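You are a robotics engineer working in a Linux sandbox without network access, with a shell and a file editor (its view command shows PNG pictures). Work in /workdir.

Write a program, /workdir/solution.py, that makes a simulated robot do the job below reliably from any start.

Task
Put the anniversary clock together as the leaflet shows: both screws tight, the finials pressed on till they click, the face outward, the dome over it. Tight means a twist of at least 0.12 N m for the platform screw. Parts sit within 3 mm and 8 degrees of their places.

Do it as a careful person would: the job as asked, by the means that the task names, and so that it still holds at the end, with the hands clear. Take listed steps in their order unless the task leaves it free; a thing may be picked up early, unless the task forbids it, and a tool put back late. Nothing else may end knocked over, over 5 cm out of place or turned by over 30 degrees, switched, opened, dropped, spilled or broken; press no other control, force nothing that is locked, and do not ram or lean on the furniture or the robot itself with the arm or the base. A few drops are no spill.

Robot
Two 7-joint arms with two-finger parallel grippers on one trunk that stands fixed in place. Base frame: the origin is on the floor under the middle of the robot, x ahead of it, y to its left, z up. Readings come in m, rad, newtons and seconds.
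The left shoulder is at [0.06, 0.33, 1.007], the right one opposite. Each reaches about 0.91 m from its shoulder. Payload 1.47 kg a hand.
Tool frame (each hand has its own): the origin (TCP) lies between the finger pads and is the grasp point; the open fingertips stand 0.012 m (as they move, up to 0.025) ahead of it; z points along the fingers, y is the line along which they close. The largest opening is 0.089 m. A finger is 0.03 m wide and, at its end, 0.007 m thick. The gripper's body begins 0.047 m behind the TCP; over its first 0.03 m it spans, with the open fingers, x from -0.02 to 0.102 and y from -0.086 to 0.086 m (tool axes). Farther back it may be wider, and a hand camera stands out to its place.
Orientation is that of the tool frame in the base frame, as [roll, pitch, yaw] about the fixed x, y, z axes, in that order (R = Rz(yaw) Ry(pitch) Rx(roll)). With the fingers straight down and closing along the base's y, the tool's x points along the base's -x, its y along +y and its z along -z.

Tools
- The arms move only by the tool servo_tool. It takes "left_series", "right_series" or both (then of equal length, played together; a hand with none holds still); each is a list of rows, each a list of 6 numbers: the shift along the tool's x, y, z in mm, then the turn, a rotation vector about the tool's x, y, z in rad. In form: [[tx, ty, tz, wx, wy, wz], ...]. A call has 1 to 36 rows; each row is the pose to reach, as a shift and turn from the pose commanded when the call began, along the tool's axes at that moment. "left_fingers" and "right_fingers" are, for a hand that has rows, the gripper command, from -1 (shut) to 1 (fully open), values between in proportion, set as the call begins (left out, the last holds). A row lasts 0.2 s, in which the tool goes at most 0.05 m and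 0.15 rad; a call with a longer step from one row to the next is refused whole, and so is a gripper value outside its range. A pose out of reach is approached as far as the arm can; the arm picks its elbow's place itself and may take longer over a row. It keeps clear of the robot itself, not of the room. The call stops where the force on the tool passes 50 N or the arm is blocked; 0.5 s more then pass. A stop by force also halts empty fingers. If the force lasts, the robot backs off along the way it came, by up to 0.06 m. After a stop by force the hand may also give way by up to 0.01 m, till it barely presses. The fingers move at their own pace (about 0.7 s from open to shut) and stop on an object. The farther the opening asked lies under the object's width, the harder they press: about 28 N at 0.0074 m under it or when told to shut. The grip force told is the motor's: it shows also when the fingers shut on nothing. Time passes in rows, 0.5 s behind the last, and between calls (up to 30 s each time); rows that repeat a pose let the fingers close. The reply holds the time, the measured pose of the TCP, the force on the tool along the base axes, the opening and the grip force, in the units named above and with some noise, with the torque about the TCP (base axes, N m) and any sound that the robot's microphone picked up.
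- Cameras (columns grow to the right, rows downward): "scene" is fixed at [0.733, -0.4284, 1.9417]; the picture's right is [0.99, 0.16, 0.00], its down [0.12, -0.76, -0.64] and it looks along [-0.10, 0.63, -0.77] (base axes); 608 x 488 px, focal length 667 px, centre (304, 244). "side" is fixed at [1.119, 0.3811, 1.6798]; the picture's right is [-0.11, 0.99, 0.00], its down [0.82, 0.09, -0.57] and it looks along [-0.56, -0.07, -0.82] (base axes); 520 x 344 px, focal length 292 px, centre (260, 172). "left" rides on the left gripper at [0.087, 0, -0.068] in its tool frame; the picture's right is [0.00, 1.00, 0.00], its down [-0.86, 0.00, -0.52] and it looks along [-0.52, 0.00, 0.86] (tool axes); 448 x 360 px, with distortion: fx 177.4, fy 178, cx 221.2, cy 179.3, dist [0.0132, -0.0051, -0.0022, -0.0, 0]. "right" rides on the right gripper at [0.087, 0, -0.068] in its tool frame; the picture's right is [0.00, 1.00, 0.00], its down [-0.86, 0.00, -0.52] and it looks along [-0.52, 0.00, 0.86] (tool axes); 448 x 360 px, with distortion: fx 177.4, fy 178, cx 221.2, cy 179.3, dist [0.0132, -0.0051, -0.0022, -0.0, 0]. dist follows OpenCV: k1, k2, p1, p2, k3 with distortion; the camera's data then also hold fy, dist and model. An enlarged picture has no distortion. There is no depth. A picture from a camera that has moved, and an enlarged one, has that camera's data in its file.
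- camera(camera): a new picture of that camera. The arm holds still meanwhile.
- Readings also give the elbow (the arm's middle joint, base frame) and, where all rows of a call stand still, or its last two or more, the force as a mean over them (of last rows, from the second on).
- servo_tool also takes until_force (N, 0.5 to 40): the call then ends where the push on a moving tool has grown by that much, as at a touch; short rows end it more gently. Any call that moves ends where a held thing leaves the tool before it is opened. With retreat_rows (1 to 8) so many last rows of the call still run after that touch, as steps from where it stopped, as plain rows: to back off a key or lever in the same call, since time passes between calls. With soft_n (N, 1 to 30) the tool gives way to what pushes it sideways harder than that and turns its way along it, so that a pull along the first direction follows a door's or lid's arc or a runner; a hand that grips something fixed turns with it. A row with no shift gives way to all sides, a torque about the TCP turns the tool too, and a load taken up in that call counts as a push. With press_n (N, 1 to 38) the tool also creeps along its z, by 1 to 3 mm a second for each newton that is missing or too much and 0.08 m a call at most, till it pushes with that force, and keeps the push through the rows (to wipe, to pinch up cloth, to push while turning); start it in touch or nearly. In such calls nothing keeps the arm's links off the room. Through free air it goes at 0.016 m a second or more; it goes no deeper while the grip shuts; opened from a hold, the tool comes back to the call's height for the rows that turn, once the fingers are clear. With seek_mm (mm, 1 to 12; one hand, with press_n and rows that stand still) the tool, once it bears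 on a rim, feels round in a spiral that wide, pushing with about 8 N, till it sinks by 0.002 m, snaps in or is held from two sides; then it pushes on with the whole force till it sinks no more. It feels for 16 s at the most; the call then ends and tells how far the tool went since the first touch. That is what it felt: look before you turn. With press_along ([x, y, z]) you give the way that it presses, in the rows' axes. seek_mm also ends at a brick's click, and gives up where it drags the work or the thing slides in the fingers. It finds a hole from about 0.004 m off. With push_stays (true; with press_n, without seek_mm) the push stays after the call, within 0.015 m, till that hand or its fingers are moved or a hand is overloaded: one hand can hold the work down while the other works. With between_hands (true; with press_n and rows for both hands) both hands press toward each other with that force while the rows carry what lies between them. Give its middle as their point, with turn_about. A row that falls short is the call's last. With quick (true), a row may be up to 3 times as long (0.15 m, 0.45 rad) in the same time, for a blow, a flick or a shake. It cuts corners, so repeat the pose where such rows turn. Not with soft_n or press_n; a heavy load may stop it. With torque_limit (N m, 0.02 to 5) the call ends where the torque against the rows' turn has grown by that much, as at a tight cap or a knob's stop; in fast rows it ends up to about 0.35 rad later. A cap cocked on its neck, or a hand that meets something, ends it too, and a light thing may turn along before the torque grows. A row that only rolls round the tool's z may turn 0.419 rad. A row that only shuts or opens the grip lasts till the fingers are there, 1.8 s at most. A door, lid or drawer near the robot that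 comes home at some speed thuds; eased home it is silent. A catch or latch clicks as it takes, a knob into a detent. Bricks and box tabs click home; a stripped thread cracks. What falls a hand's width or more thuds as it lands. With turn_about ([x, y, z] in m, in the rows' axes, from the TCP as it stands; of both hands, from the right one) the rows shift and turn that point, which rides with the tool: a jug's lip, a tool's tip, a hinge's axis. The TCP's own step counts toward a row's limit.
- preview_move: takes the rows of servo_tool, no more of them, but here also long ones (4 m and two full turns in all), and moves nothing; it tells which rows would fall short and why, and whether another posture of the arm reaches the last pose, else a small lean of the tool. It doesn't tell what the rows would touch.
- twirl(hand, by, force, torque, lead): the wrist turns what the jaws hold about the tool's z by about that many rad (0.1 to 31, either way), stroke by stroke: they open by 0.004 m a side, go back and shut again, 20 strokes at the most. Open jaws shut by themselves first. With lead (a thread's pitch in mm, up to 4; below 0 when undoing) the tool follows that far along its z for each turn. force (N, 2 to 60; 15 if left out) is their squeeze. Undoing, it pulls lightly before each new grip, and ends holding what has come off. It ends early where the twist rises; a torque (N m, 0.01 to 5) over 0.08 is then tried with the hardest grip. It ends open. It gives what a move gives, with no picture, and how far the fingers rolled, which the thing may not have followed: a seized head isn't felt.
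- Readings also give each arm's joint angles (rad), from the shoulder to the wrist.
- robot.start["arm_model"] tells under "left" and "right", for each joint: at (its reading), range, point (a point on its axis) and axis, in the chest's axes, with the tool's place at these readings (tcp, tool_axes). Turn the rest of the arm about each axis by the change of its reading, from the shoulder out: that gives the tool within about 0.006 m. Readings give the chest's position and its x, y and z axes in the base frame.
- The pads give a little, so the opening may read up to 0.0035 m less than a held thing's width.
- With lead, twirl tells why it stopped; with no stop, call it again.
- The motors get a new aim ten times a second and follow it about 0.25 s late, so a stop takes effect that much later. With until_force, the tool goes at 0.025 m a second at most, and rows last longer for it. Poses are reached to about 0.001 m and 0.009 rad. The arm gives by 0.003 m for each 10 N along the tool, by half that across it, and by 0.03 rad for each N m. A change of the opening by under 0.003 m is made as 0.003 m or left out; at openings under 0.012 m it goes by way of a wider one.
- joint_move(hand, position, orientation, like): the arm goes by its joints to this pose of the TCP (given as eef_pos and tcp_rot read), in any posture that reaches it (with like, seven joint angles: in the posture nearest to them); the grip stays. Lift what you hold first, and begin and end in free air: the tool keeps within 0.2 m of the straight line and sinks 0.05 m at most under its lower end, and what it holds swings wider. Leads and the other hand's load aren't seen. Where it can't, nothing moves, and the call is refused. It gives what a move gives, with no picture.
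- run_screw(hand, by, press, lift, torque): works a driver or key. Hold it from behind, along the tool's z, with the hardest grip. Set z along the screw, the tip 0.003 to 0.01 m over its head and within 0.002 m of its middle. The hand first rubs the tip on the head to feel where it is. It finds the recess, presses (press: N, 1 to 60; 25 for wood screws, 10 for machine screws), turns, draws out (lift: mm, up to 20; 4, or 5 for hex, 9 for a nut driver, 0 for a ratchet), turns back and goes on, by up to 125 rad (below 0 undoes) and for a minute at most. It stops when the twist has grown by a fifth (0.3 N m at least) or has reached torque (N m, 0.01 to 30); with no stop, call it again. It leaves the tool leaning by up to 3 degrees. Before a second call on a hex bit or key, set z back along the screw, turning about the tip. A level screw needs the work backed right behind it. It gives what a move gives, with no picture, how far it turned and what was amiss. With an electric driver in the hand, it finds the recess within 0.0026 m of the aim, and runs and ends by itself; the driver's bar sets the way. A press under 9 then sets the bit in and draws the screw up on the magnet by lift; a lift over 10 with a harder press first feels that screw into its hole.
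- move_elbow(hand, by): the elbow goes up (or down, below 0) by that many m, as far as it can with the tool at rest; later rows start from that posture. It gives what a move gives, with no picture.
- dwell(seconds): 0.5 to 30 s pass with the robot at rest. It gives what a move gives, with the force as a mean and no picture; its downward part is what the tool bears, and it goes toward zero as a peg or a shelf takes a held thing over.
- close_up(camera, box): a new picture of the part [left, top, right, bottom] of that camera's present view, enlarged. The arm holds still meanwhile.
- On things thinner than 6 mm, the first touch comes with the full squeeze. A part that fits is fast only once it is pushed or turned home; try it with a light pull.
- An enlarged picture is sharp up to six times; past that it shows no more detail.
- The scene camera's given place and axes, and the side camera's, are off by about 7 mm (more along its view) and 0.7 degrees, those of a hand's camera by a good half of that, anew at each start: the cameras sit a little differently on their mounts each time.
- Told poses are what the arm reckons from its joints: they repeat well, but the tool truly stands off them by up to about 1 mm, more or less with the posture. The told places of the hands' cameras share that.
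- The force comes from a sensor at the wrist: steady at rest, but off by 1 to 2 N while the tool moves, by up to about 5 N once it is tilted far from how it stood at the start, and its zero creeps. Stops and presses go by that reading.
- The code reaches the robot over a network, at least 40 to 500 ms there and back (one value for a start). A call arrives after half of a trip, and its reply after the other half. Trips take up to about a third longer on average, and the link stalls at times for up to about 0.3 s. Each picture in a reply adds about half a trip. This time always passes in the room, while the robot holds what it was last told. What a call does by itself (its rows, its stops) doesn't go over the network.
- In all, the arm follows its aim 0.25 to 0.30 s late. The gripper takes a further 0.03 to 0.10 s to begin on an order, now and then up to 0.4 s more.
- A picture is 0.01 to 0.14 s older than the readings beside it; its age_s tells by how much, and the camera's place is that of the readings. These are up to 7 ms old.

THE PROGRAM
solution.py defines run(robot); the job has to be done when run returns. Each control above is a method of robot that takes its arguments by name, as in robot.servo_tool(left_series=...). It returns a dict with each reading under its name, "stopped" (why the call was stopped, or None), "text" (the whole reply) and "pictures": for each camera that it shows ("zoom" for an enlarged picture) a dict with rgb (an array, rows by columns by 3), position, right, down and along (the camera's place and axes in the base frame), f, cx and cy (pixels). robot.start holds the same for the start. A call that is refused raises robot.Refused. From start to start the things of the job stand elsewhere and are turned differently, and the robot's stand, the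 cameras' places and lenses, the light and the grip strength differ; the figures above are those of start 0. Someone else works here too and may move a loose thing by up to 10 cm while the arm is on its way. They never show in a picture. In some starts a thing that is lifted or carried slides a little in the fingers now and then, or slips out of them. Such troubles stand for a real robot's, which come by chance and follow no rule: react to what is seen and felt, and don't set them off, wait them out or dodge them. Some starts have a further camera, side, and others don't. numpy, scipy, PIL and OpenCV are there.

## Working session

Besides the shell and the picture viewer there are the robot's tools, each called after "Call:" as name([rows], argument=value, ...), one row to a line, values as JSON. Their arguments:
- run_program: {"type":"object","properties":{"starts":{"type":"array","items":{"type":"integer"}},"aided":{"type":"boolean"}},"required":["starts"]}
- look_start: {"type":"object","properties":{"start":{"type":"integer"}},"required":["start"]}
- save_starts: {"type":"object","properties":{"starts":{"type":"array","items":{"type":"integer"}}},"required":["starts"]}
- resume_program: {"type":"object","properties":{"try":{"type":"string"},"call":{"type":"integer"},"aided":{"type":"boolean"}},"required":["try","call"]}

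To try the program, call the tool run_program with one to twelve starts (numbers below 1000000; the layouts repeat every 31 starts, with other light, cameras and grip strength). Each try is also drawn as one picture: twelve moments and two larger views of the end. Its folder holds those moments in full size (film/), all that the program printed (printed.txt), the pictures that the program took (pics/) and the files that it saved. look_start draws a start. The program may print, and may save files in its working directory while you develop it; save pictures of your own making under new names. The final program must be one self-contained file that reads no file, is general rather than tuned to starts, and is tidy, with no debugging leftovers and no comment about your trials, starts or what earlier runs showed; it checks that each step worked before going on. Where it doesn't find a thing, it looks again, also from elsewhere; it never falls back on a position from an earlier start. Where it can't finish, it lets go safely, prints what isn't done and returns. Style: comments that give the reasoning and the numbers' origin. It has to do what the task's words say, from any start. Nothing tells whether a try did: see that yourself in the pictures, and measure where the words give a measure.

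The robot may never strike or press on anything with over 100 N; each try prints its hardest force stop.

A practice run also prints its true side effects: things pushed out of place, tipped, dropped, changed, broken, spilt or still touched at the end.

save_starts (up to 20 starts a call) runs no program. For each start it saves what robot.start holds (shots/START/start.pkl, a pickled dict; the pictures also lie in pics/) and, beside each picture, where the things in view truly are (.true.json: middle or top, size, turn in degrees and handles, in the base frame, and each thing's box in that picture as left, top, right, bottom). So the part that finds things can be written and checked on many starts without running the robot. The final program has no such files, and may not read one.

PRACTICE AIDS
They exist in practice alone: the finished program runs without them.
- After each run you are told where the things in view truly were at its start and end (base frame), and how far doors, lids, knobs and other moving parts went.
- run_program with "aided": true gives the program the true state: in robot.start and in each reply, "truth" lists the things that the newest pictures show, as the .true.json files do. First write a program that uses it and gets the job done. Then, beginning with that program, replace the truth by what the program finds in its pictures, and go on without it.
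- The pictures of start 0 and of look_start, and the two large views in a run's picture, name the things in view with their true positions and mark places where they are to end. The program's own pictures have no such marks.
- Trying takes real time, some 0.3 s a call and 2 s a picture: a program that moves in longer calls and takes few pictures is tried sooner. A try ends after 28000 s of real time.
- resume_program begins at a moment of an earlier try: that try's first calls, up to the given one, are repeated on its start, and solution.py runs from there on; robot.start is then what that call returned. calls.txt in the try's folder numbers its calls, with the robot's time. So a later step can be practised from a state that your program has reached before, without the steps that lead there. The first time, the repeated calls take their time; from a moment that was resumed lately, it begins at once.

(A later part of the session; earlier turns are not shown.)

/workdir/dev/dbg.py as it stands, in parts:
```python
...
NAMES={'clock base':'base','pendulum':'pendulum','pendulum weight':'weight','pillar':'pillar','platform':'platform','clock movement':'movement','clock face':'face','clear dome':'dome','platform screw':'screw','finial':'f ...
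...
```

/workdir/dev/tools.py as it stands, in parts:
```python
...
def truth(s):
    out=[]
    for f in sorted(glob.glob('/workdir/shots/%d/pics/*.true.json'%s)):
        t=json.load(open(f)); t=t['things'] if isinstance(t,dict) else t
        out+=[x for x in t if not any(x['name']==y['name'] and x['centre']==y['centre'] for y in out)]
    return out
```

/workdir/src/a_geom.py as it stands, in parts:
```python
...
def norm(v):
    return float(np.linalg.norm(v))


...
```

```bash
cd /workdir && cat dev/t8.py dev/off.py dev/dbg.py dev/build.py dev/lg.sh; ls dev/states; cat src/d_vision.py
```

```text
# offline planning over saved survey states
exec(open('/workdir/dev/off.py').read()); VERBOSE=0
class P(Dev):
    def note(j,*a): pass
def sim(j,skip=()):
    out=[]
    for words,act in iter(lambda:next(j.undone(),None),None):
        out.append(words)
        if out.count(words)>4: print(' LOOP',words,end=''); return
        if 'run down' in words: act.args[0].snug=True; continue
        if 'tighten' in words:
            p=j.driver_plan(j.arms,j.loose(KINDS['screwdriver'])[0]); print(' drv %s%.1f'%(p.arm and p.arm.name[0],p.cost),end='')
            for s in j.screws: s.tight=True
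            continue
        seat=act.args[0]; things=j.loose(seat.kind)
        if not things: print(' NONE',words,end=''); seat.thing=part(seat.kind.name,j.goal(seat)); continue
        p=j.plan(j.arms,things,seat); tilt=lambda T:np.degrees(angle(T[:3,2],UP))
        if not p.arm: print(' **NO %s %s t%.0f**'%(seat.kind.name,(things[0].middle*1000).round(),tilt(things[0].pose)),end=''); p.thing=things[0]; p.put=j.goal(seat); p.seat=seat
        elif p.cost>3 or not p.seat: print(' %s %s%.1f%s'%(seat.kind.name[:4],p.arm.name[0],p.cost,'' if p.seat else '(t%.0f>%.0f h%.0f)'%(tilt(p.thing.pose),tilt(p.put),1000*(apply(p.put,p.thing.solid.points)[:,2].min()-j.world.ground(p.put[:3,3])))),end='')
        p.thing.pose=p.put
        if p.seat: p.thing.host=j.host(seat); seat.thing=p.thing
        elif seat.kind.name=='screw' and 55<tilt(p.put)<85:
            m=p.thing.middle; p.thing.pose=shift(m[0],m[1],j.world.ground(m))@turn(z=azimuth(-p.put[:3,2]))@seat.kind.rests[1]
def with_truth_rest(j,s):
    for p in j.world.parts:
        x=min([x for x in truth(s) if NAMES.get(x['name'])==p.kind.name],key=lambda x:norm(p.middle-x['centre']),default=None)
        if not x or norm(p.middle-x['centre'])>.015: continue
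        if p.kind.name=='screw' and x['tilt'] in(0,180): p.pose=shift(*x['centre'][:2],j.world.ground(x['centre']))@p.kind.rests[2*bool(x['tilt'])]
        elif x['tilt']==0: p.pose=upright(p.pose); p.pose=shift(*(np.array(x['centre'])-p.middle)*[0,0,1])@p.pose if p.kind.name in('face','platform') else p.pose
if __name__=='__main__':
  for s in map(int,sys.argv[1:]):
    j=offline('/workdir/dev/states/%d.pkl'%s,s,P); with_truth_rest(j,s); t0=time.time(); print(s,end=':'); sim(j); print('  %.0fs'%(time.time()-t0),flush=True)
OFFLINE=1
exec(open('/workdir/dev/tools.py').read()); load(); exec(open('/workdir/dev/dbg.py').read().replace('def overlay','def overlay2').replace('overlay(v','overlay2(v'))
class FakeRobot:
    """goes wherever it is told; no contacts"""
    Refused=RuntimeError
    def __init__(s,start=1,reply=None):
        s.start=pk('/workdir/shots/%d/start.pkl'%start); s.start.update(reply or {}); s.n=0; s.r={k:v for k,v in s.start.items() if k!='pictures'}; s.r['stopped']=None; s.rows=0
    def pose(s,h):
        T=shift(*s.r[h+'_eef_pos']); T[:3,:3]=Rotation.from_euler('xyz',s.r[h+'_tcp_rot']).as_matrix(); return T
    def servo_tool(s,**a):
        s.n+=1; s.r=dict(s.r)
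        for h in HANDS:
            if h+'_series' in a:
                rows=np.array(a[h+'_series']); assert 1<=len(rows)<=36; s.rows+=len(rows); P=[np.eye(4)]+[from_row(r*[MM,MM,MM,1,1,1]) for r in rows]
                for A,B in zip(P,P[1:]): d=to_row(inv(A)@B); assert norm(d[:3])<.05 and norm(d[3:])<.15,d
                T=s.pose(h)@P[-1]; s.r[h+'_eef_pos']=T[:3,3]; s.r[h+'_tcp_rot']=Rotation.from_matrix(T[:3,:3]).as_euler('xyz')
                if h+'_fingers' in a: s.r[h+'_gripper_width']=.0445*(1+a[h+'_fingers'])
        return s.r
def offline(f=None,start=1,cls=None):
    s=None
    if f: s=pk(glob.glob(f)[0]) if isinstance(f,str) else f; s=s.get('world',s)
    j=(cls or Dev)(FakeRobot(start,s and s['reply']))
    if s: j.restore(s); j.restored=False
    return j
def saved_view(j,f):
    d=pk(f); v=loadview(f,j.arms[HANDS.index(d['arm'])].eye); v.hidden_by=[(fingers(d['w']),v.tool)]; return v
import pickle, time, traceback
np.set_printoptions(suppress=True, linewidth=200, precision=2)
NAMES={'clock base':'base','pendulum':'pendulum','pendulum weight':'weight','pillar':'pillar','platform':'platform','clock movement':'movement','clock face':'face','clear dome':'dome','platform screw':'screw','finial':'finial','stubby screwdriver':'screwdriver'}
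def overlay(view,items,others=()):
    im=view.rgb[:,:,::-1].copy()
    for solid,T in items:
        pl,n,wi,wo=outline(view,solid,T,others,4)
        for p,w in zip(view.project(apply(T,pl)),wi):
            cv2.circle(im,(int(round(p[0]*16)),int(round(p[1]*16))),8,(255,0,255) if w==BRASS else (0,0,255),-1,cv2.LINE_AA,4)
    return im
LOG=open('log.txt','a') if not globals().get('OFFLINE') else None
def log(*a):
    if LOG: print(*a,file=LOG,flush=True)
    elif globals().get('VERBOSE',1): print(*a)
class Counted:
    def __init__(s,r): s.r=r; s.n=globals().get('CALL0',0); s.start=r.start; s.Refused=r.Refused; s.truth=r.start.get('truth'); s.last=r.start
    def __getattr__(s,k):
        f=getattr(s.r,k)
        def g(**a):
            s.n+=1; out=f(**a)
            if out.get('truth'): s.truth=out['truth']
            if k not in('close_up','servo_tool','camera','dwell'): log('   #%d'%s.n,k,a,'->',{q:v for q,v in out.items() if not q.startswith(('left','right','chest','text','pictures','truth'))})
            elif out.get('heard') or (out.get('stopped') and 'until_force' not in a): log('   #%d'%s.n,k,'heard',out.get('heard'),'stopped',out.get('stopped'))
            if any('out of reach' in q for q in out) or 'blocked' in str(out.get('stopped')):
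                h='left' if 'left_series' in a else 'right'
                log('   #%d SHORT'%s.n,h,'pos',out[h+'_eef_pos'],'rot',out[h+'_tcp_rot'],'q',out[h+'_joint angles'],'elbow',out[h+'_elbow'],'rows',len(a.get(h+'_series',[])),np.round(a.get(h+'_series',[[0]])[-1],2),'from',s.last[h+'_eef_pos'],s.last[h+'_tcp_rot'],s.last[h+'_joint angles'])
            if 'left_eef_pos' in out: s.last=out
            return out
        return g
class Noting:
    def dump(self,f,v,**k): pickle.dump(dict(rgb=v.rgb,f=v.f,c=v.centre,told=v.told,off=v.eye.offset,red=v.eye.table_red,arm=[x.name for x in self.arms if x.eye is v.eye][0],w=[x.opening for x in self.arms if x.eye is v.eye][0],world=self.state(),**k),open(f+'.pkl','wb'))
    def note(self,tag,*a):
        if tag=='survey':
            for k,v in enumerate(a[0]):
                cv2.imwrite('n%04d_pan%d.jpg'%(self.robot.n,k),overlay(v,[t.placed for t in self.world.things]))
                if globals().get('KEEP'): self.dump('n%04d_pan%d'%(self.robot.n,k),v)
            a=['table %.4f'%self.world.table]+['\n      %s %s t%.0f'%(p.kind.name,(p.middle*1000).round(0),np.degrees(angle(p.pose[:3,2],UP))) for p in self.world.parts if not p.host]
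        if tag=='step' and self.base and LOG: self.save(a[0].split()[-1].strip(')')+a[0].split()[0])
        if len(a)>=3 and isinstance(a[0],Thing):
            th,T,views=a[:3]; nm=th.kind.name if th.kind else 'bit'
            others=self.world.near(th.middle,th.solid.radius+.06,[th]+[x.held[0] for x in self.arms if x.held]) if th.kind else ()
            for k,v in enumerate(views):
                f='n%04d_%s_%s%d'%(self.robot.n,tag.replace(' ',''),nm,k)
                cv2.imwrite(f+'.jpg',overlay(v,[(th.solid,T)],others))
                if globals().get('KEEP'): self.dump(f,v,T=T,T0=th.pose,name=nm,held=[(x.held[0].kind.name,x.held[1]) for x in self.arms if x.held])
            a=(nm,(apply(T,th.solid.middle)*1000).round(1),'tilt %.1f'%np.degrees(angle(T[:3,2],UP)))+a[3:]
        log('#%d t=%.0f'%(self.robot.n,self.link.reply['t']),tag,*[round(float(x),4) if isinstance(x,float) else x for x in a])
    def free_hands(self):
        import sys
        if sys.exc_info()[1]: log('TROUBLE',sys.exc_info()[1],[f.name for f in traceback.extract_tb(sys.exc_info()[2])]); self.ntroubles=getattr(self,'ntroubles',0)+1
        super().free_hands()
        if getattr(self,'ntroubles',0)>=globals().get('MAXT',99): self.TRIES=0
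    def state(self):
        P=self.world.parts; W=self.world
        return dict(n=self.robot.n,table=W.table,top=W.top,boards=[b.pose for b in W.boards],scenery=[b.pose for b in W.scenery],parts=[(p.kind.name,p.pose,P.index(p.host) if p.host else None) for p in P],
          seats=[(P.index(s.thing) if s.thing else None,s.snug,s.tight) for s in self.seats],cradle=self.cradle,eyes=[(a.eye.offset,a.eye.table_red) for a in self.arms],
          lens={h:{k:self.lens[h][k] for k in('f','cx','cy')} for h in HANDS},reply={k:v for k,v in self.link.reply.items() if k not in('pictures','text','truth','arm_model')})
    def save(self,name): pickle.dump(self.state(),open('s%04d_%s.pkl'%(self.robot.n,name),'wb'))
    def restore(self,s):
        W=self.world=World(s['table']); W.top=s['top']; W.boards=[Thing(b,T) for b,T in zip((LEFT_BOARD,RIGHT_BOARD),s['boards'])]; W.scenery=[Thing(LEAFLET,T) for T in s['scenery']]
        P=W.parts=[part(n,T) for n,T,h in s['parts']]
        for p,(n,T,h) in zip(P,s['parts']): p.host=None if h is None else P[h]
        for q,(i,a,b) in zip(self.seats,s['seats']): q.thing=None if i is None else P[i]; q.snug,q.tight=a,b
        self.base=next(p for p in P if p.kind.name=='base'); self.cradle=s['cradle']; self.vantages={k:[] for k in range(3)}
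        for a,(o,g) in zip(self.arms,s['eyes']): a.eye.offset,a.eye.table_red=o,g
        self.restored=True
    def survey(self,afresh=False):
        if getattr(self,'restored',False): self.restored=False
        else: super().survey(afresh)
class Dev(Noting,Job): pass
def begin(cls,robot):
    r=Counted(robot); s=pickle.loads(STATE) if 'STATE' in globals() else None
    if s: r.n=globals().get("CALL0",s["n"]); r.start=dict(r.start); r.start['pictures']={h:dict(s['lens'][h],rgb=np.zeros((360,448,3),np.uint8)) for h in HANDS}
    j=cls(r)
    if s: j.restore(s)
    return j
def run(robot):
    t0=time.time(); j=begin(Dev,robot)
    try: j.work()
    except Exception: print(traceback.format_exc()[-900:]); log(traceback.format_exc())
    j.finish(); print('calls',j.robot.n,'t %.0f real %.0f'%(j.link.reply['t'],time.time()-t0))
import glob,sys,pickle,base64
src=''.join(open(f).read() for f in sorted(glob.glob('/workdir/src/*.py'))).rstrip()+'\n'
for f in sys.argv[1:]:
    if f.endswith('.pkl'): src+='\nimport pickle,base64\nSTATE=base64.b64decode(%r)\n'%base64.b64encode(open(f,'rb').read())
    elif '=' in f: src+='\n'+f+'\n'
    else: src+='\n\n'+open(f).read()
compile(src,'solution.py','exec'); open('/workdir/solution.py','w').write(src); print(len(src.splitlines()),'lines')
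#!/bin/bash
# lg.sh run from to : compact log between call numbers
python3 - "$@" <<'P'
import sys,re
on=False; a,b=int(sys.argv[2]),int(sys.argv[3]); skip=sys.argv[4] if len(sys.argv)>4 else 'line up|^      '
for l in open('/workdir/runs/%s/log.txt'%sys.argv[1]):
    m=re.match(r'\s*#(\d+)',l)
    if m: on=a<=int(m.group(1))<=b
    if on and not re.search(skip,l):
        l=re.sub(r'\s+',' ',l).replace('[ ','[').replace(' ]',']'); l=re.sub(r' t=\d+','',l); l=re.sub(r'(\.\d\d)\d+',r'\1',l) if 'SHORT' not in l else l
        print(l[:420 if 'SHORT' in l else 190])
P
0.pkl
1.pkl
11.pkl
12.pkl
13.pkl
15.pkl
16.pkl
2.pkl
5.pkl
6.pkl
8.pkl
9.pkl
# ---------------------------------------------------------------- pictures and fitting solids to them

class View:
    """An undistorted picture. told is the camera's pose as the robot gives it; eye.offset corrects it."""

    def __init__(self, picture, eye, hidden_by=()):
        self.eye, self.hidden_by = eye, list(hidden_by)
        self.f, self.centre = picture["f"], np.array([picture["cx"], picture["cy"]])
        self.told = frame(picture["position"], picture["along"], np.asarray(picture["right"], float))
        self.tool, self.rgb = self.told @ inv(CAMERA_MOUNT), picture["rgb"]
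        self.size = np.array(self.rgb.shape[1::-1])
        self.smooth = cv2.GaussianBlur(self.rgb.astype(np.float32), (0, 0), 0.8)
        r, g, b = cv2.split(self.smooth)
        # Ratios, so that shade leaves the two hues alone; the constants keep near-black quiet.
        self.tones = cv2.merge([(g - b) / (g + b + 16), np.log(g + 16) / 4, (r - g) / (r + g + 16)])

    @property
    def pose(self):
        return self.told @ self.eye.offset

    def pixels(self, points):
        """Pixels of points that are given in the camera's frame."""
        return self.centre + self.f * points[..., :2] / np.maximum(points[..., 2:], 1e-3)

    def project(self, points):
        return self.pixels(apply(inv(self.pose), points))

    def rays(self, pixels):
        d = np.c_[(np.atleast_2d(pixels) - self.centre) / self.f, np.ones(len(np.atleast_2d(pixels)))]
        return d / np.linalg.norm(d, axis=1, keepdims=True) @ self.pose[:3, :3].T

    def on_plane(self, pixels, z):
        rays, origin = self.rays(pixels), self.pose[:3, 3]
        return origin + rays * ((z - origin[2]) / np.minimum(rays[:, 2:], -1e-6))

    def inside(self, pixels, margin=0):
        return ((pixels >= margin) & (pixels <= self.size - 1 - margin)).all(-1)


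class Eye:
    """How a camera truly sits on its mount, and how red the bare table looks to it."""

    def __init__(self):
        self.offset, self.table_red = np.eye(4), 0.0


def first_hits(view, pixels, placed):
    """For each pixel the nearest of the (solid, pose) pairs' pieces: its running number, stuff and distance."""
    rays, origin = view.rays(pixels), view.pose[:3, 3]
    depth, stuff = [np.full(len(rays), 1e3)], [NOTHING]
    for solid, T in placed:
        local_origin, local_rays = apply(inv(T), origin), rays @ T[:3, :3]
        # A countersunk mouth lies a little inside its piece, and still shows.
        depth += [p.entry(local_origin, local_rays) - 2 * MM * (p.stuff == HOLE) for p in solid.pieces]
        stuff += [p.stuff for p in solid.pieces]
    nearest = np.argmin(depth, axis=0)
    return nearest - 1, np.array(stuff)[nearest], np.min(depth, axis=0)


def outline(view, solid, T, others, spacing):
    """Visible points on the borders of a solid's pieces: place, outward normal, stuff within and without."""
    to_camera = inv(view.pose) @ T
    places, normals, owners = [], [], []
    for k, piece in enumerate(solid.pieces):
        uv = view.pixels(apply(to_camera, piece.points))
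        ring = cv2.convexHull(uv.astype(np.float32), returnPoints=False)[:, 0]
        after = np.roll(ring, -1)
        sides = uv[after] - uv[ring]
        lengths = np.maximum(np.hypot(*sides.T), 1e-9)
        ends = np.cumsum(lengths)
        s = np.linspace(0, ends[-1], int(np.clip(ends[-1] / spacing, 8, 400)), endpoint=False) + 0.5
        i = np.minimum(np.searchsorted(ends, s), len(ring) - 1)
        share = (1 - (ends[i] - s) / lengths[i])[:, None]
        places.append(piece.points[ring[i]] * (1 - share) + piece.points[after[i]] * share)
        normals.append(sides[i, ::-1] * [1, -1] / lengths[i, None])
        owners.append(np.full(len(s), k))
    places, normals, owners = np.vstack(places), np.vstack(normals), np.concatenate(owners)
    uv = view.pixels(apply(to_camera, places))
    keep = view.inside(uv, 3)
    places, normals, owners, uv = places[keep], normals[keep], owners[keep], uv[keep]
    n = len(uv)
    piece, stuff, depth = first_hits(view, np.vstack([uv - normals, uv + 2 * normals]),
                                     [(solid, T), *others, *view.hidden_by])
    foreign_in_front = (piece[n:] >= len(solid.pieces)) & (depth[n:] < depth[:n] + 2 * MM)
    shows = (stuff[:n] != stuff[n:]) | (depth[n:] > depth[:n] + 6 * MM) & (piece[n:] >= len(solid.pieces))
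    keep = (piece[:n] == owners) & shows & (stuff[:n] != OTHER) & ~foreign_in_front
    return places[keep], normals[keep], stuff[:n][keep], stuff[n:][keep]


def edge_strength(change, within, without):
    """How well each outward change of (yellow, light, red) suits a border between these stuffs."""
    yellow, light, red = change[..., 0], change[..., 1], change[..., 2]
    any_change = np.sqrt(yellow ** 2 + light ** 2 + red ** 2)
    within, without = within[:, None], without[:, None]
    return np.select(
        [within == without, within == HOLE, without == HOLE, within == BRASS, within == BLACK, within == BLUE,
         without == BRASS, (within == WOOD) & (without == BLUE)],
        [any_change / 2, light, -light, -yellow, light, yellow, yellow, -yellow], any_change)


def changes_across(image, uv, normals, steps):
    """How the image changes along each normal at these steps (pixels), as a mean of three lanes."""
    steps = np.r_[steps[0] - 1, steps, steps[-1] + 1]
    profile = 0
    for aside in (-1.2, 0, 1.2):
        at = (uv + aside * normals[:, ::-1] * [1, -1])[:, None] + steps[:, None] * normals[:, None]
        profile = profile + cv2.remap(image, at.astype(np.float32), None, cv2.INTER_LINEAR,
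                                      borderMode=cv2.BORDER_REPLICATE) / 3
    return profile[:, 2:] - profile[:, :-2]


def best_peak(strength, steps, merit):
    """Place (to a fraction of a step) and height of each row's peak of highest merit."""
    a, b, c = strength[:, :-2], strength[:, 1:-1], strength[:, 2:]
    merit = np.where((b >= a) & (b > c), merit[:, 1:-1], 0)
    i, k = np.arange(len(strength)), merit.argmax(1)
    a, b, c = a[i, k], b[i, k], c[i, k]
    fine = np.clip(0.5 * (a - c) / np.minimum(a - 2 * b + c, -1e-9), -0.5, 0.5)
    return steps[1:-1][k] + fine, np.where(merit[i, k] > 0, b, 0)


def find_edges(view, uv, normals, within, without, reach):
    """Offset (pixels, along the normal) and strength of the likeliest edge within reach of each point."""
    steps = np.arange(-reach - 1, reach + 2.0)
    strength = edge_strength(changes_across(view.tones, uv, normals, steps), within, without)
    # Strong edges count alike (0.08 is a clear one), so that of two the nearer is taken.
    offset, strength = best_peak(strength, steps, np.tanh(strength / 0.08) * np.exp(-0.8 * (steps / reach) ** 2))
    # Ratios draw a blurred edge toward its dark side, so its exact place is taken from the plain
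    # colours: for brass from the blue, of which brass has little in light and shade alike.
    steps = np.arange(-3.0, 4.0)
    change = changes_across(view.smooth, uv + offset[:, None] * normals, normals, steps)
    plain = np.where(((within == BRASS) & (without != BRASS))[:, None], change[..., 2], np.linalg.norm(change, axis=2))
    fine, height = best_peak(plain, steps, plain)
    return offset + np.where(height > 4, fine, 0), strength


def edge_equations(view, T, border, reach):
    """Residuals, weights and their derivatives by the solid's pose and by the camera's offset."""
    places, normals, within, without = border
    to_camera = inv(view.pose) @ T
    P = apply(to_camera, places)
    uv = view.pixels(P)
    offset, strength = find_edges(view, uv, normals, within, without, reach)
    slope = np.c_[normals, -((uv - view.centre) * normals).sum(1) / view.f] * view.f / P[:, 2:]
    local = slope @ to_camera[:3, :3]
    weight = np.clip((strength - 0.012) / 0.04, 0, 1)
    return offset, weight, np.c_[local, np.cross(places, local)], -np.c_[slope, np.cross(P, slope)]


def pixels_per_metre(view, point):
    return view.f / max(apply(inv(view.pose), point)[2], 0.02)


def belief(doubt, axes=np.eye(4)):
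    """Inverse covariance of a solid's pose, from doubts (m, rad) in axes that are given in the solid's frame."""
    R, p = axes[:3, :3].T, axes[:3, 3]
    A = np.block([[R, R @ np.cross(np.eye(3), p).T], [np.zeros((3, 3)), R]]) / np.asarray(doubt)[:, None]
    return A.T @ A


FREE = belief([0.005, 0.005, 0.005, 0.3, 0.3, 0.3])
FLAT = belief([0.005, 0.005, 0.005, 1e-3, 1e-3, 0.3])


def weighed_edges(view, T, solid, border, reach, progress):
    """Edge equations of one view, looking less far for edges as the fit goes on.

    All points of a view err together by about 0.06 mm or 0.2 pixels, however many there are.
    """
    scale = pixels_per_metre(view, apply(T, solid.middle))
    far = max(reach * scale, 3)
    span = int(min(far * (3 / far) ** progress, 40))
    offset, weight, by_pose, by_eye = edge_equations(view, T, border, span)
    found = (np.abs(offset) < max(1.5, 0.25 * MM * scale)) & (weight > 0.15)
    weight = weight / (1 + (offset / (0.3 * span)) ** 2) * 2 / (max(len(weight), 40) * max(0.2, 6e-5 * scale) ** 2)
    return offset, weight, by_pose, by_eye, found


def fit(solid, T, views, prior=FREE, others=(), reach=3 * MM, rounds=4, spacing=5):
    """Move a solid from T till its outline lies on the edges in the views.

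    Returns the pose, and the share of the outline that has an edge under it.
    """
    guess, share = T, 0.0
    for k in range(rounds):
        borders = [(v, outline(v, solid, T, others, spacing)) for v in views]
        borders = [(v, b) for v, b in borders if len(b[0]) > 3]
        if not borders:
            return T, 0.0
        for _ in range(3):
            H, g, hits = prior.copy(), -prior @ to_row(inv(guess) @ T), []
            for view, border in borders:
                offset, weight, J, _, found = weighed_edges(view, T, solid, border, reach, k / max(rounds - 1, 1))
                H += J.T @ (J * weight[:, None])
                g += J.T @ (weight * offset)
                hits.append(found)
            T = T @ from_row(np.linalg.solve(H, g))
            share = float(np.concatenate(hits).mean())
    return T, share


class Sighting:
    """A solid, its pose as far as it is known, and views that show it."""

    def __init__(self, solid, pose, prior, views):
        self.solid, self.pose, self.guess, self.prior, self.views = solid, pose, pose, prior, views


def calibrate(sightings, reach, rounds=6):
    """Fit the cameras' offsets on their mounts together with the poses of things that they saw."""
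    eyes = list({view.eye: None for sighting in sightings for view in sighting.views})
    slot = {unknown: np.arange(6 * k, 6 * k + 6) for k, unknown in enumerate(eyes + sightings)}
    mount = belief([0.004, 0.004, 0.006, 0.007, 0.007, 0.007])
    for k in range(rounds):
        H, g = np.zeros((6 * len(slot),) * 2), np.zeros(6 * len(slot))
        for unknown, prior, error in ([(eye, mount, eye.offset) for eye in eyes]
                                      + [(s, s.prior, inv(s.guess) @ s.pose) for s in sightings]):
            H[np.ix_(slot[unknown], slot[unknown])], g[slot[unknown]] = prior, -prior @ to_row(error)
        for s in sightings:
            for view in s.views:
                border = outline(view, s.solid, s.pose, (), 6)
                if len(border[0]) > 3:
                    offset, weight, by_pose, by_eye, _ = weighed_edges(view, s.pose, s.solid, border, reach,
                                                                       k / (rounds - 1))
                    J, both = np.c_[by_pose, by_eye], np.r_[slot[s], slot[view.eye]]
                    H[np.ix_(both, both)] += J.T @ (J * weight[:, None])
                    g[both] += J.T @ (weight * offset)
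        step = np.linalg.solve(H, g)
        for s in sightings:
            s.pose = s.pose @ from_row(step[slot[s]])
        for eye in eyes:
            eye.offset = eye.offset @ from_row(step[slot[eye]])
```

```bash
cd /workdir && time python dev/t8.py 0 9 1 6 2>&1 | tail -120
```

```text
0: plat l5.5 scre l3.5 scre l7.8(t180>180 h0) scre l7.1(t180>180 h0) scre l7.0(t180>180 h0) scre l7.0(t180>180 h0) LOOP fit the screw (part 10)  29s
9: weig l4.0(t89>90 h0) weig l3.6(t90>90 h0) weig l3.6(t90>90 h0) weig l3.6(t90>90 h0) LOOP fit the weight (part 5)  56s
1: plat l6.2 drv r3.8 **NO finial [ 869. -169.  746.] t91** **NO finial [ 801. -317.  754.] t90**  40s
6: scre l3.9 drv l1.4 **NO finial [ 828. -185.  746.] t91** **NO finial [ 682. -268.  753.] t90**  36s
real	2m42.083s
user	2m41.313s
sys	0m0.602s
```

```bash
cd /workdir && cat dev/tools.py | head -60; python - <<'E'
exec(open('/workdir/dev/off.py').read())
for s in range(20):
    T=truth(s)
    out=[]
    for x in T:
        n=NAMES.get(x['name'])
        if n in('finial','screw','dome','screwdriver'):
            c=np.array(x['centre']); d=min(norm((c-[.06,y,0])[:2]) for y in(.33,-.33))
            out.append('%s(%.0f,%.0f d%.0f t%s y%s)'%(n[:4] if n!='screwdriver' else 'drv',c[0]*1000,c[1]*1000,d*1000,x['tilt'],x.get('yaw')))
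    print(s,' '.join(sorted(out)))
print(T[0])
E
```

```text
import glob,pickle,sys,os,time
def load(names=None):
    for f in sorted(glob.glob('/workdir/src/*.py')):
        if names is None or os.path.basename(f)[0] in names: exec(compile(open(f).read(),f,'exec'),globals())
def overlay(view,items,sc=1,others=()):
    im=cv2.resize(view.rgb[:,:,::-1].copy(),None,fx=sc,fy=sc,interpolation=cv2.INTER_CUBIC)
    for solid,T in items:
        pl,n,wi,wo=outline(view,solid,T,others,3)
        for p,w in zip(view.project(apply(T,pl)),wi):
            cv2.circle(im,(int(round(((p[0]+.5)*sc-.5)*16)),int(round(((p[1]+.5)*sc-.5)*16))),8,[(255,0,255),(0,0,255),(0,255,0),(0,255,255),(0,0,255),(255,255,255)][w%6],-1,cv2.LINE_AA,4)
    return im
def montage(ims,n,f='/tmp/a.png',sc=1):
    h=max(i.shape[0] for i in ims); w=max(i.shape[1] for i in ims)
    ims=[np.pad(i,((0,h-i.shape[0]),(0,w-i.shape[1]),(0,0))) for i in ims]
    while len(ims)%n: ims.append(np.zeros_like(ims[0]))
    m=np.vstack([np.hstack(ims[i:i+n]) for i in range(0,len(ims),n)])
    cv2.imwrite(f,m if sc==1 else cv2.resize(m,None,fx=sc,fy=sc,interpolation=cv2.INTER_AREA))
def pk(f): return pickle.load(open(f,'rb'))
def joint(models,params,groups,eyes,free,iters=6,reach0=12,fixed_eyes=False,verbose=True):
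    """groups: list of [modelname, T, views, doubt, others]; fits poses, eye offsets and the free geometry params together."""
    guess=[g[1] for g in groups]; p0=dict(params)
    for it in range(iters):
        reach=int(max(3,reach0*0.6**it)); ng=len(groups); N=6*ng+6*len(eyes)+len(free)
        H=np.zeros((N,N)); gv=np.zeros(N); res=[]
        base={n:models[n](params) for n in {g[0] for g in groups}}
        pert={n:[models[n]({**params,k:params[k]+0.1}) for k in free] for n in base}
        for gi,(name,T,views,doubt,others) in enumerate(groups):
            s=slice(6*gi,6*gi+6); H[s,s]+=np.diag(1/doubt**2); gv[s]-=to_row(inv(guess[gi])@T)/doubt**2
            for v in views:
                b=outline(v,base[name],T,others,4)
                if len(b[0])<4: continue
                off,w,J,Jc=edge_equations(v,T,b,reach)
                A=np.zeros((len(off),N)); A[:,s]=J
                if not fixed_eyes: e=eyes.index(v.eye); A[:,6*ng+6*e:6*ng+6*e+6]=Jc
                C=inv(v.pose)@T
                own=np.argmin([np.abs(p.distance(b[0]))+(p.stuff!=b[2])*1. for p in base[name].pieces],0)
                sup=lambda S:np.array([(v.pixels(apply(C,p.points))@b[1].T).max(0) for p in S.pieces])[own,np.arange(len(own))]
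                s0=sup(base[name])
                for k in range(len(free)): A[:,N-len(free)+k]=(sup(pert[name][k])-s0)/0.1
                res.append(off[w>.3]); w=w/(1+(off/(0.3*reach))**2)/(0.5*reach)
                H+=A.T@(A*w[:,None]); gv+=A.T@(w*off)
        for e,eye in enumerate(eyes):
            s=slice(6*ng+6*e,6*ng+6*e+6); d=np.array([.004]*3+[.007]*3); H[s,s]+=np.diag(1/d**2)
            if not fixed_eyes: gv[s]-=to_row(eye.offset)/d**2
        for k,n in enumerate(free): i=N-len(free)+k; H[i,i]+=1; gv[i]-=params[n]-p0[n]
        x=np.linalg.solve(H,gv); sd=np.sqrt(np.diag(np.linalg.inv(H)))
        for gi,g in enumerate(groups): g[1]=g[1]@from_row(x[6*gi:6*gi+6])
        for e,eye in enumerate(eyes): eye.offset=eye.offset@from_row(x[6*ng+6*e:6*ng+6*e+6])
        for k,n in enumerate(free): params[n]+=x[N-len(free)+k]
        r=np.concatenate(res)
    if verbose:
        print('median |res| px %.2f'%np.median(np.abs(r)),'n',len(r))
        if not fixed_eyes:
            for e,eye in enumerate(eyes): print(' eye',(to_row(eye.offset)*1000).round(2),'sd',(sd[6*ng+6*e:6*ng+6*e+6]*1000).round(2))
        print(' ',', '.join('%s=%.2f(%.2f)'%(n,params[n],sd[N-len(free)+k]) for k,n in enumerate(free)))
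def hough(views,T,rs,zs,arc=1.3):
    A=np.zeros((len(zs),len(rs)))
    for v in views:
        g=cv2.GaussianBlur(np.log(v.rgb.astype(np.float32)+20),(0,0),.8); m=np.sqrt((cv2.Sobel(g,-1,1,0)**2+cv2.Sobel(g,-1,0,1)**2).sum(2)); m=np.minimum(m,.8)
        a=azimuth(apply(inv(T),v.pose[:3,3]))+np.linspace(-arc,arc,40)
0 dome(877,322 d817 t5 y105.0) fini(714,206 d666 t90 y15.0) fini(759,169 d717 t90 y-30.0) scre(802,119 d771 t180 y11.0)
1 dome(721,-163 d682 t0 y-113.0) fini(800,-317 d740 t90 y-61.0) fini(868,-168 d824 t90 y114.0) scre(539,-291 d481 t0 y162.0) scre(580,-229 d530 t0 y109.0)
2 dome(786,-238 d732 t0 y-4.0) fini(596,-222 d547 t90 y2.0) fini(664,-326 d604 t90 y1.0) scre(579,-91 d571 t180 y170.0) scre(689,-109 d667 t0 y61.0)
3 dome(766,-178 d722 t0 y151.0) fini(644,-245 d590 t90 y-58.0) fini(757,-297 d698 t90 y97.0) scre(576,-88 d570 t0 y-141.0) scre(580,-312 d520 t46 y108.0)
4 dome(770,-112 d743 t0 y-82.0) drv(555,-55 d566 t0 y-89.0) fini(596,-128 d573 t90 y-3.0) fini(653,-209 d605 t90 y55.0) scre(671,-247 d617 t0 y-120.0)
5 dome(725,-185 d681 t0 y-90.0) fini(584,-340 d524 t90 y155.0) fini(748,-285 d689 t90 y73.0) scre(542,-329 d482 t0 y-109.0) scre(632,-152 d599 t0 y31.0)
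6 dome(725,-185 d681 t0 y-90.0) drv(590,-160 d557 t0 y-90.0) fini(681,-268 d624 t90 y-24.0) fini(827,-185 d781 t90 y-68.0) scre(572,-366 d513 t0 y-24.0)
7 dome(849,-274 d791 t4 y-4.0) fini(591,-330 d531 t90 y161.0) fini(696,-297 d637 t90 y-129.0) scre(587,-105 d573 t45 y34.0) scre(757,-149 d720 t0 y-94.0)
8 dome(725,-185 d681 t0 y-90.0) fini(599,-245 d546 t90 y13.0) fini(739,-274 d681 t90 y32.0) scre(565,-368 d506 t0 y152.0) scre(718,-371 d659 t180 y60.0)
9 dome(754,-167 d713 t0 y-176.0) fini(605,-293 d546 t90 y106.0) fini(857,-230 d803 t90 y-157.0) scre(593,-372 d535 t180 y-176.0) scre(745,-365 d686 t0 y-125.0)
10 dome(722,-182 d678 t0 y-91.0) fini(689,-297 d630 t90 y3.0) fini(775,-273 d717 t90 y172.0) scre(668,-74 d660 t20 y74.0) scre(678,-346 d618 t0 y-124.0)
11 dome(730,-159 d691 t0 y-85.0) drv(593,-147 d564 t0 y-85.0) fini(605,-287 d547 t90 y-17.0) fini(760,-284 d702 t90 y81.0) scre(545,-268 d489 t180 y153.0)
12 dome(772,-165 d731 t0 y-166.0) fini(671,-240 d618 t90 y60.0) fini(740,-300 d681 t90 y-100.0) scre(568,-73 d569 t0 y-169.0) scre(667,-76 d658 t0 y-32.0)
13 dome(748,345 d688 t0 y-18.0) drv(601,233 d550 t0 y-45.0) fini(692,195 d646 t90 y26.0) fini(872,309 d812 t90 y-120.0)
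14 dome(686,-177 d644 t0 y-89.0) drv(590,-160 d557 t0 y-90.0) fini(687,-306 d627 t90 y-169.0) fini(744,-323 d684 t90 y22.0) scre(537,-211 d492 t0 y-136.0) scre(542,-167 d509 t0 y100.0)
15 dome(881,-329 d821 t4 y12.0) drv(621,-139 d593 t0 y-92.0) fini(685,-268 d628 t90 y-24.0) fini(711,-138 d679 t90 y-89.0) scre(536,-293 d477 t46 y-120.0)
16 dome(725,-185 d681 t0 y-90.0) drv(590,-160 d557 t0 y-90.0) fini(641,-253 d586 t90 y38.0) fini(847,-218 d795 t90 y89.0) scre(572,-362 d513 t0 y34.0)
17 dome(749,-155 d711 t0 y-125.0) fini(684,-323 d624 t90 y71.0) fini(763,-289 d704 t90 y152.0) scre(544,-99 d536 t180 y67.0) scre(578,-365 d519 t46 y-77.0)
18 dome(792,387 d734 t6 y-132.0) fini(649,245 d595 t90 y118.0) fini(660,206 d613 t90 y131.0) scre(591,388 d534 t0 y115.0) scre(647,125 d622 t0 y130.0)
19 dome(725,-185 d681 t0 y-90.0) fini(628,-238 d575 t90 y75.0) fini(756,-288 d697 t90 y-169.0) scre(565,-378 d507 t180 y144.0) scre(594,-353 d534 t0 y-33.0)
{'name': 'clock base', 'centre': [0.672, 0.095, 0.788], 'size': [0.142, 0.142, 0.096], 'yaw': -2.0, 'tilt': 0, 'foot_top_z': [0.74, 0.836], 'box': [94, 146, 159, 219]}
```

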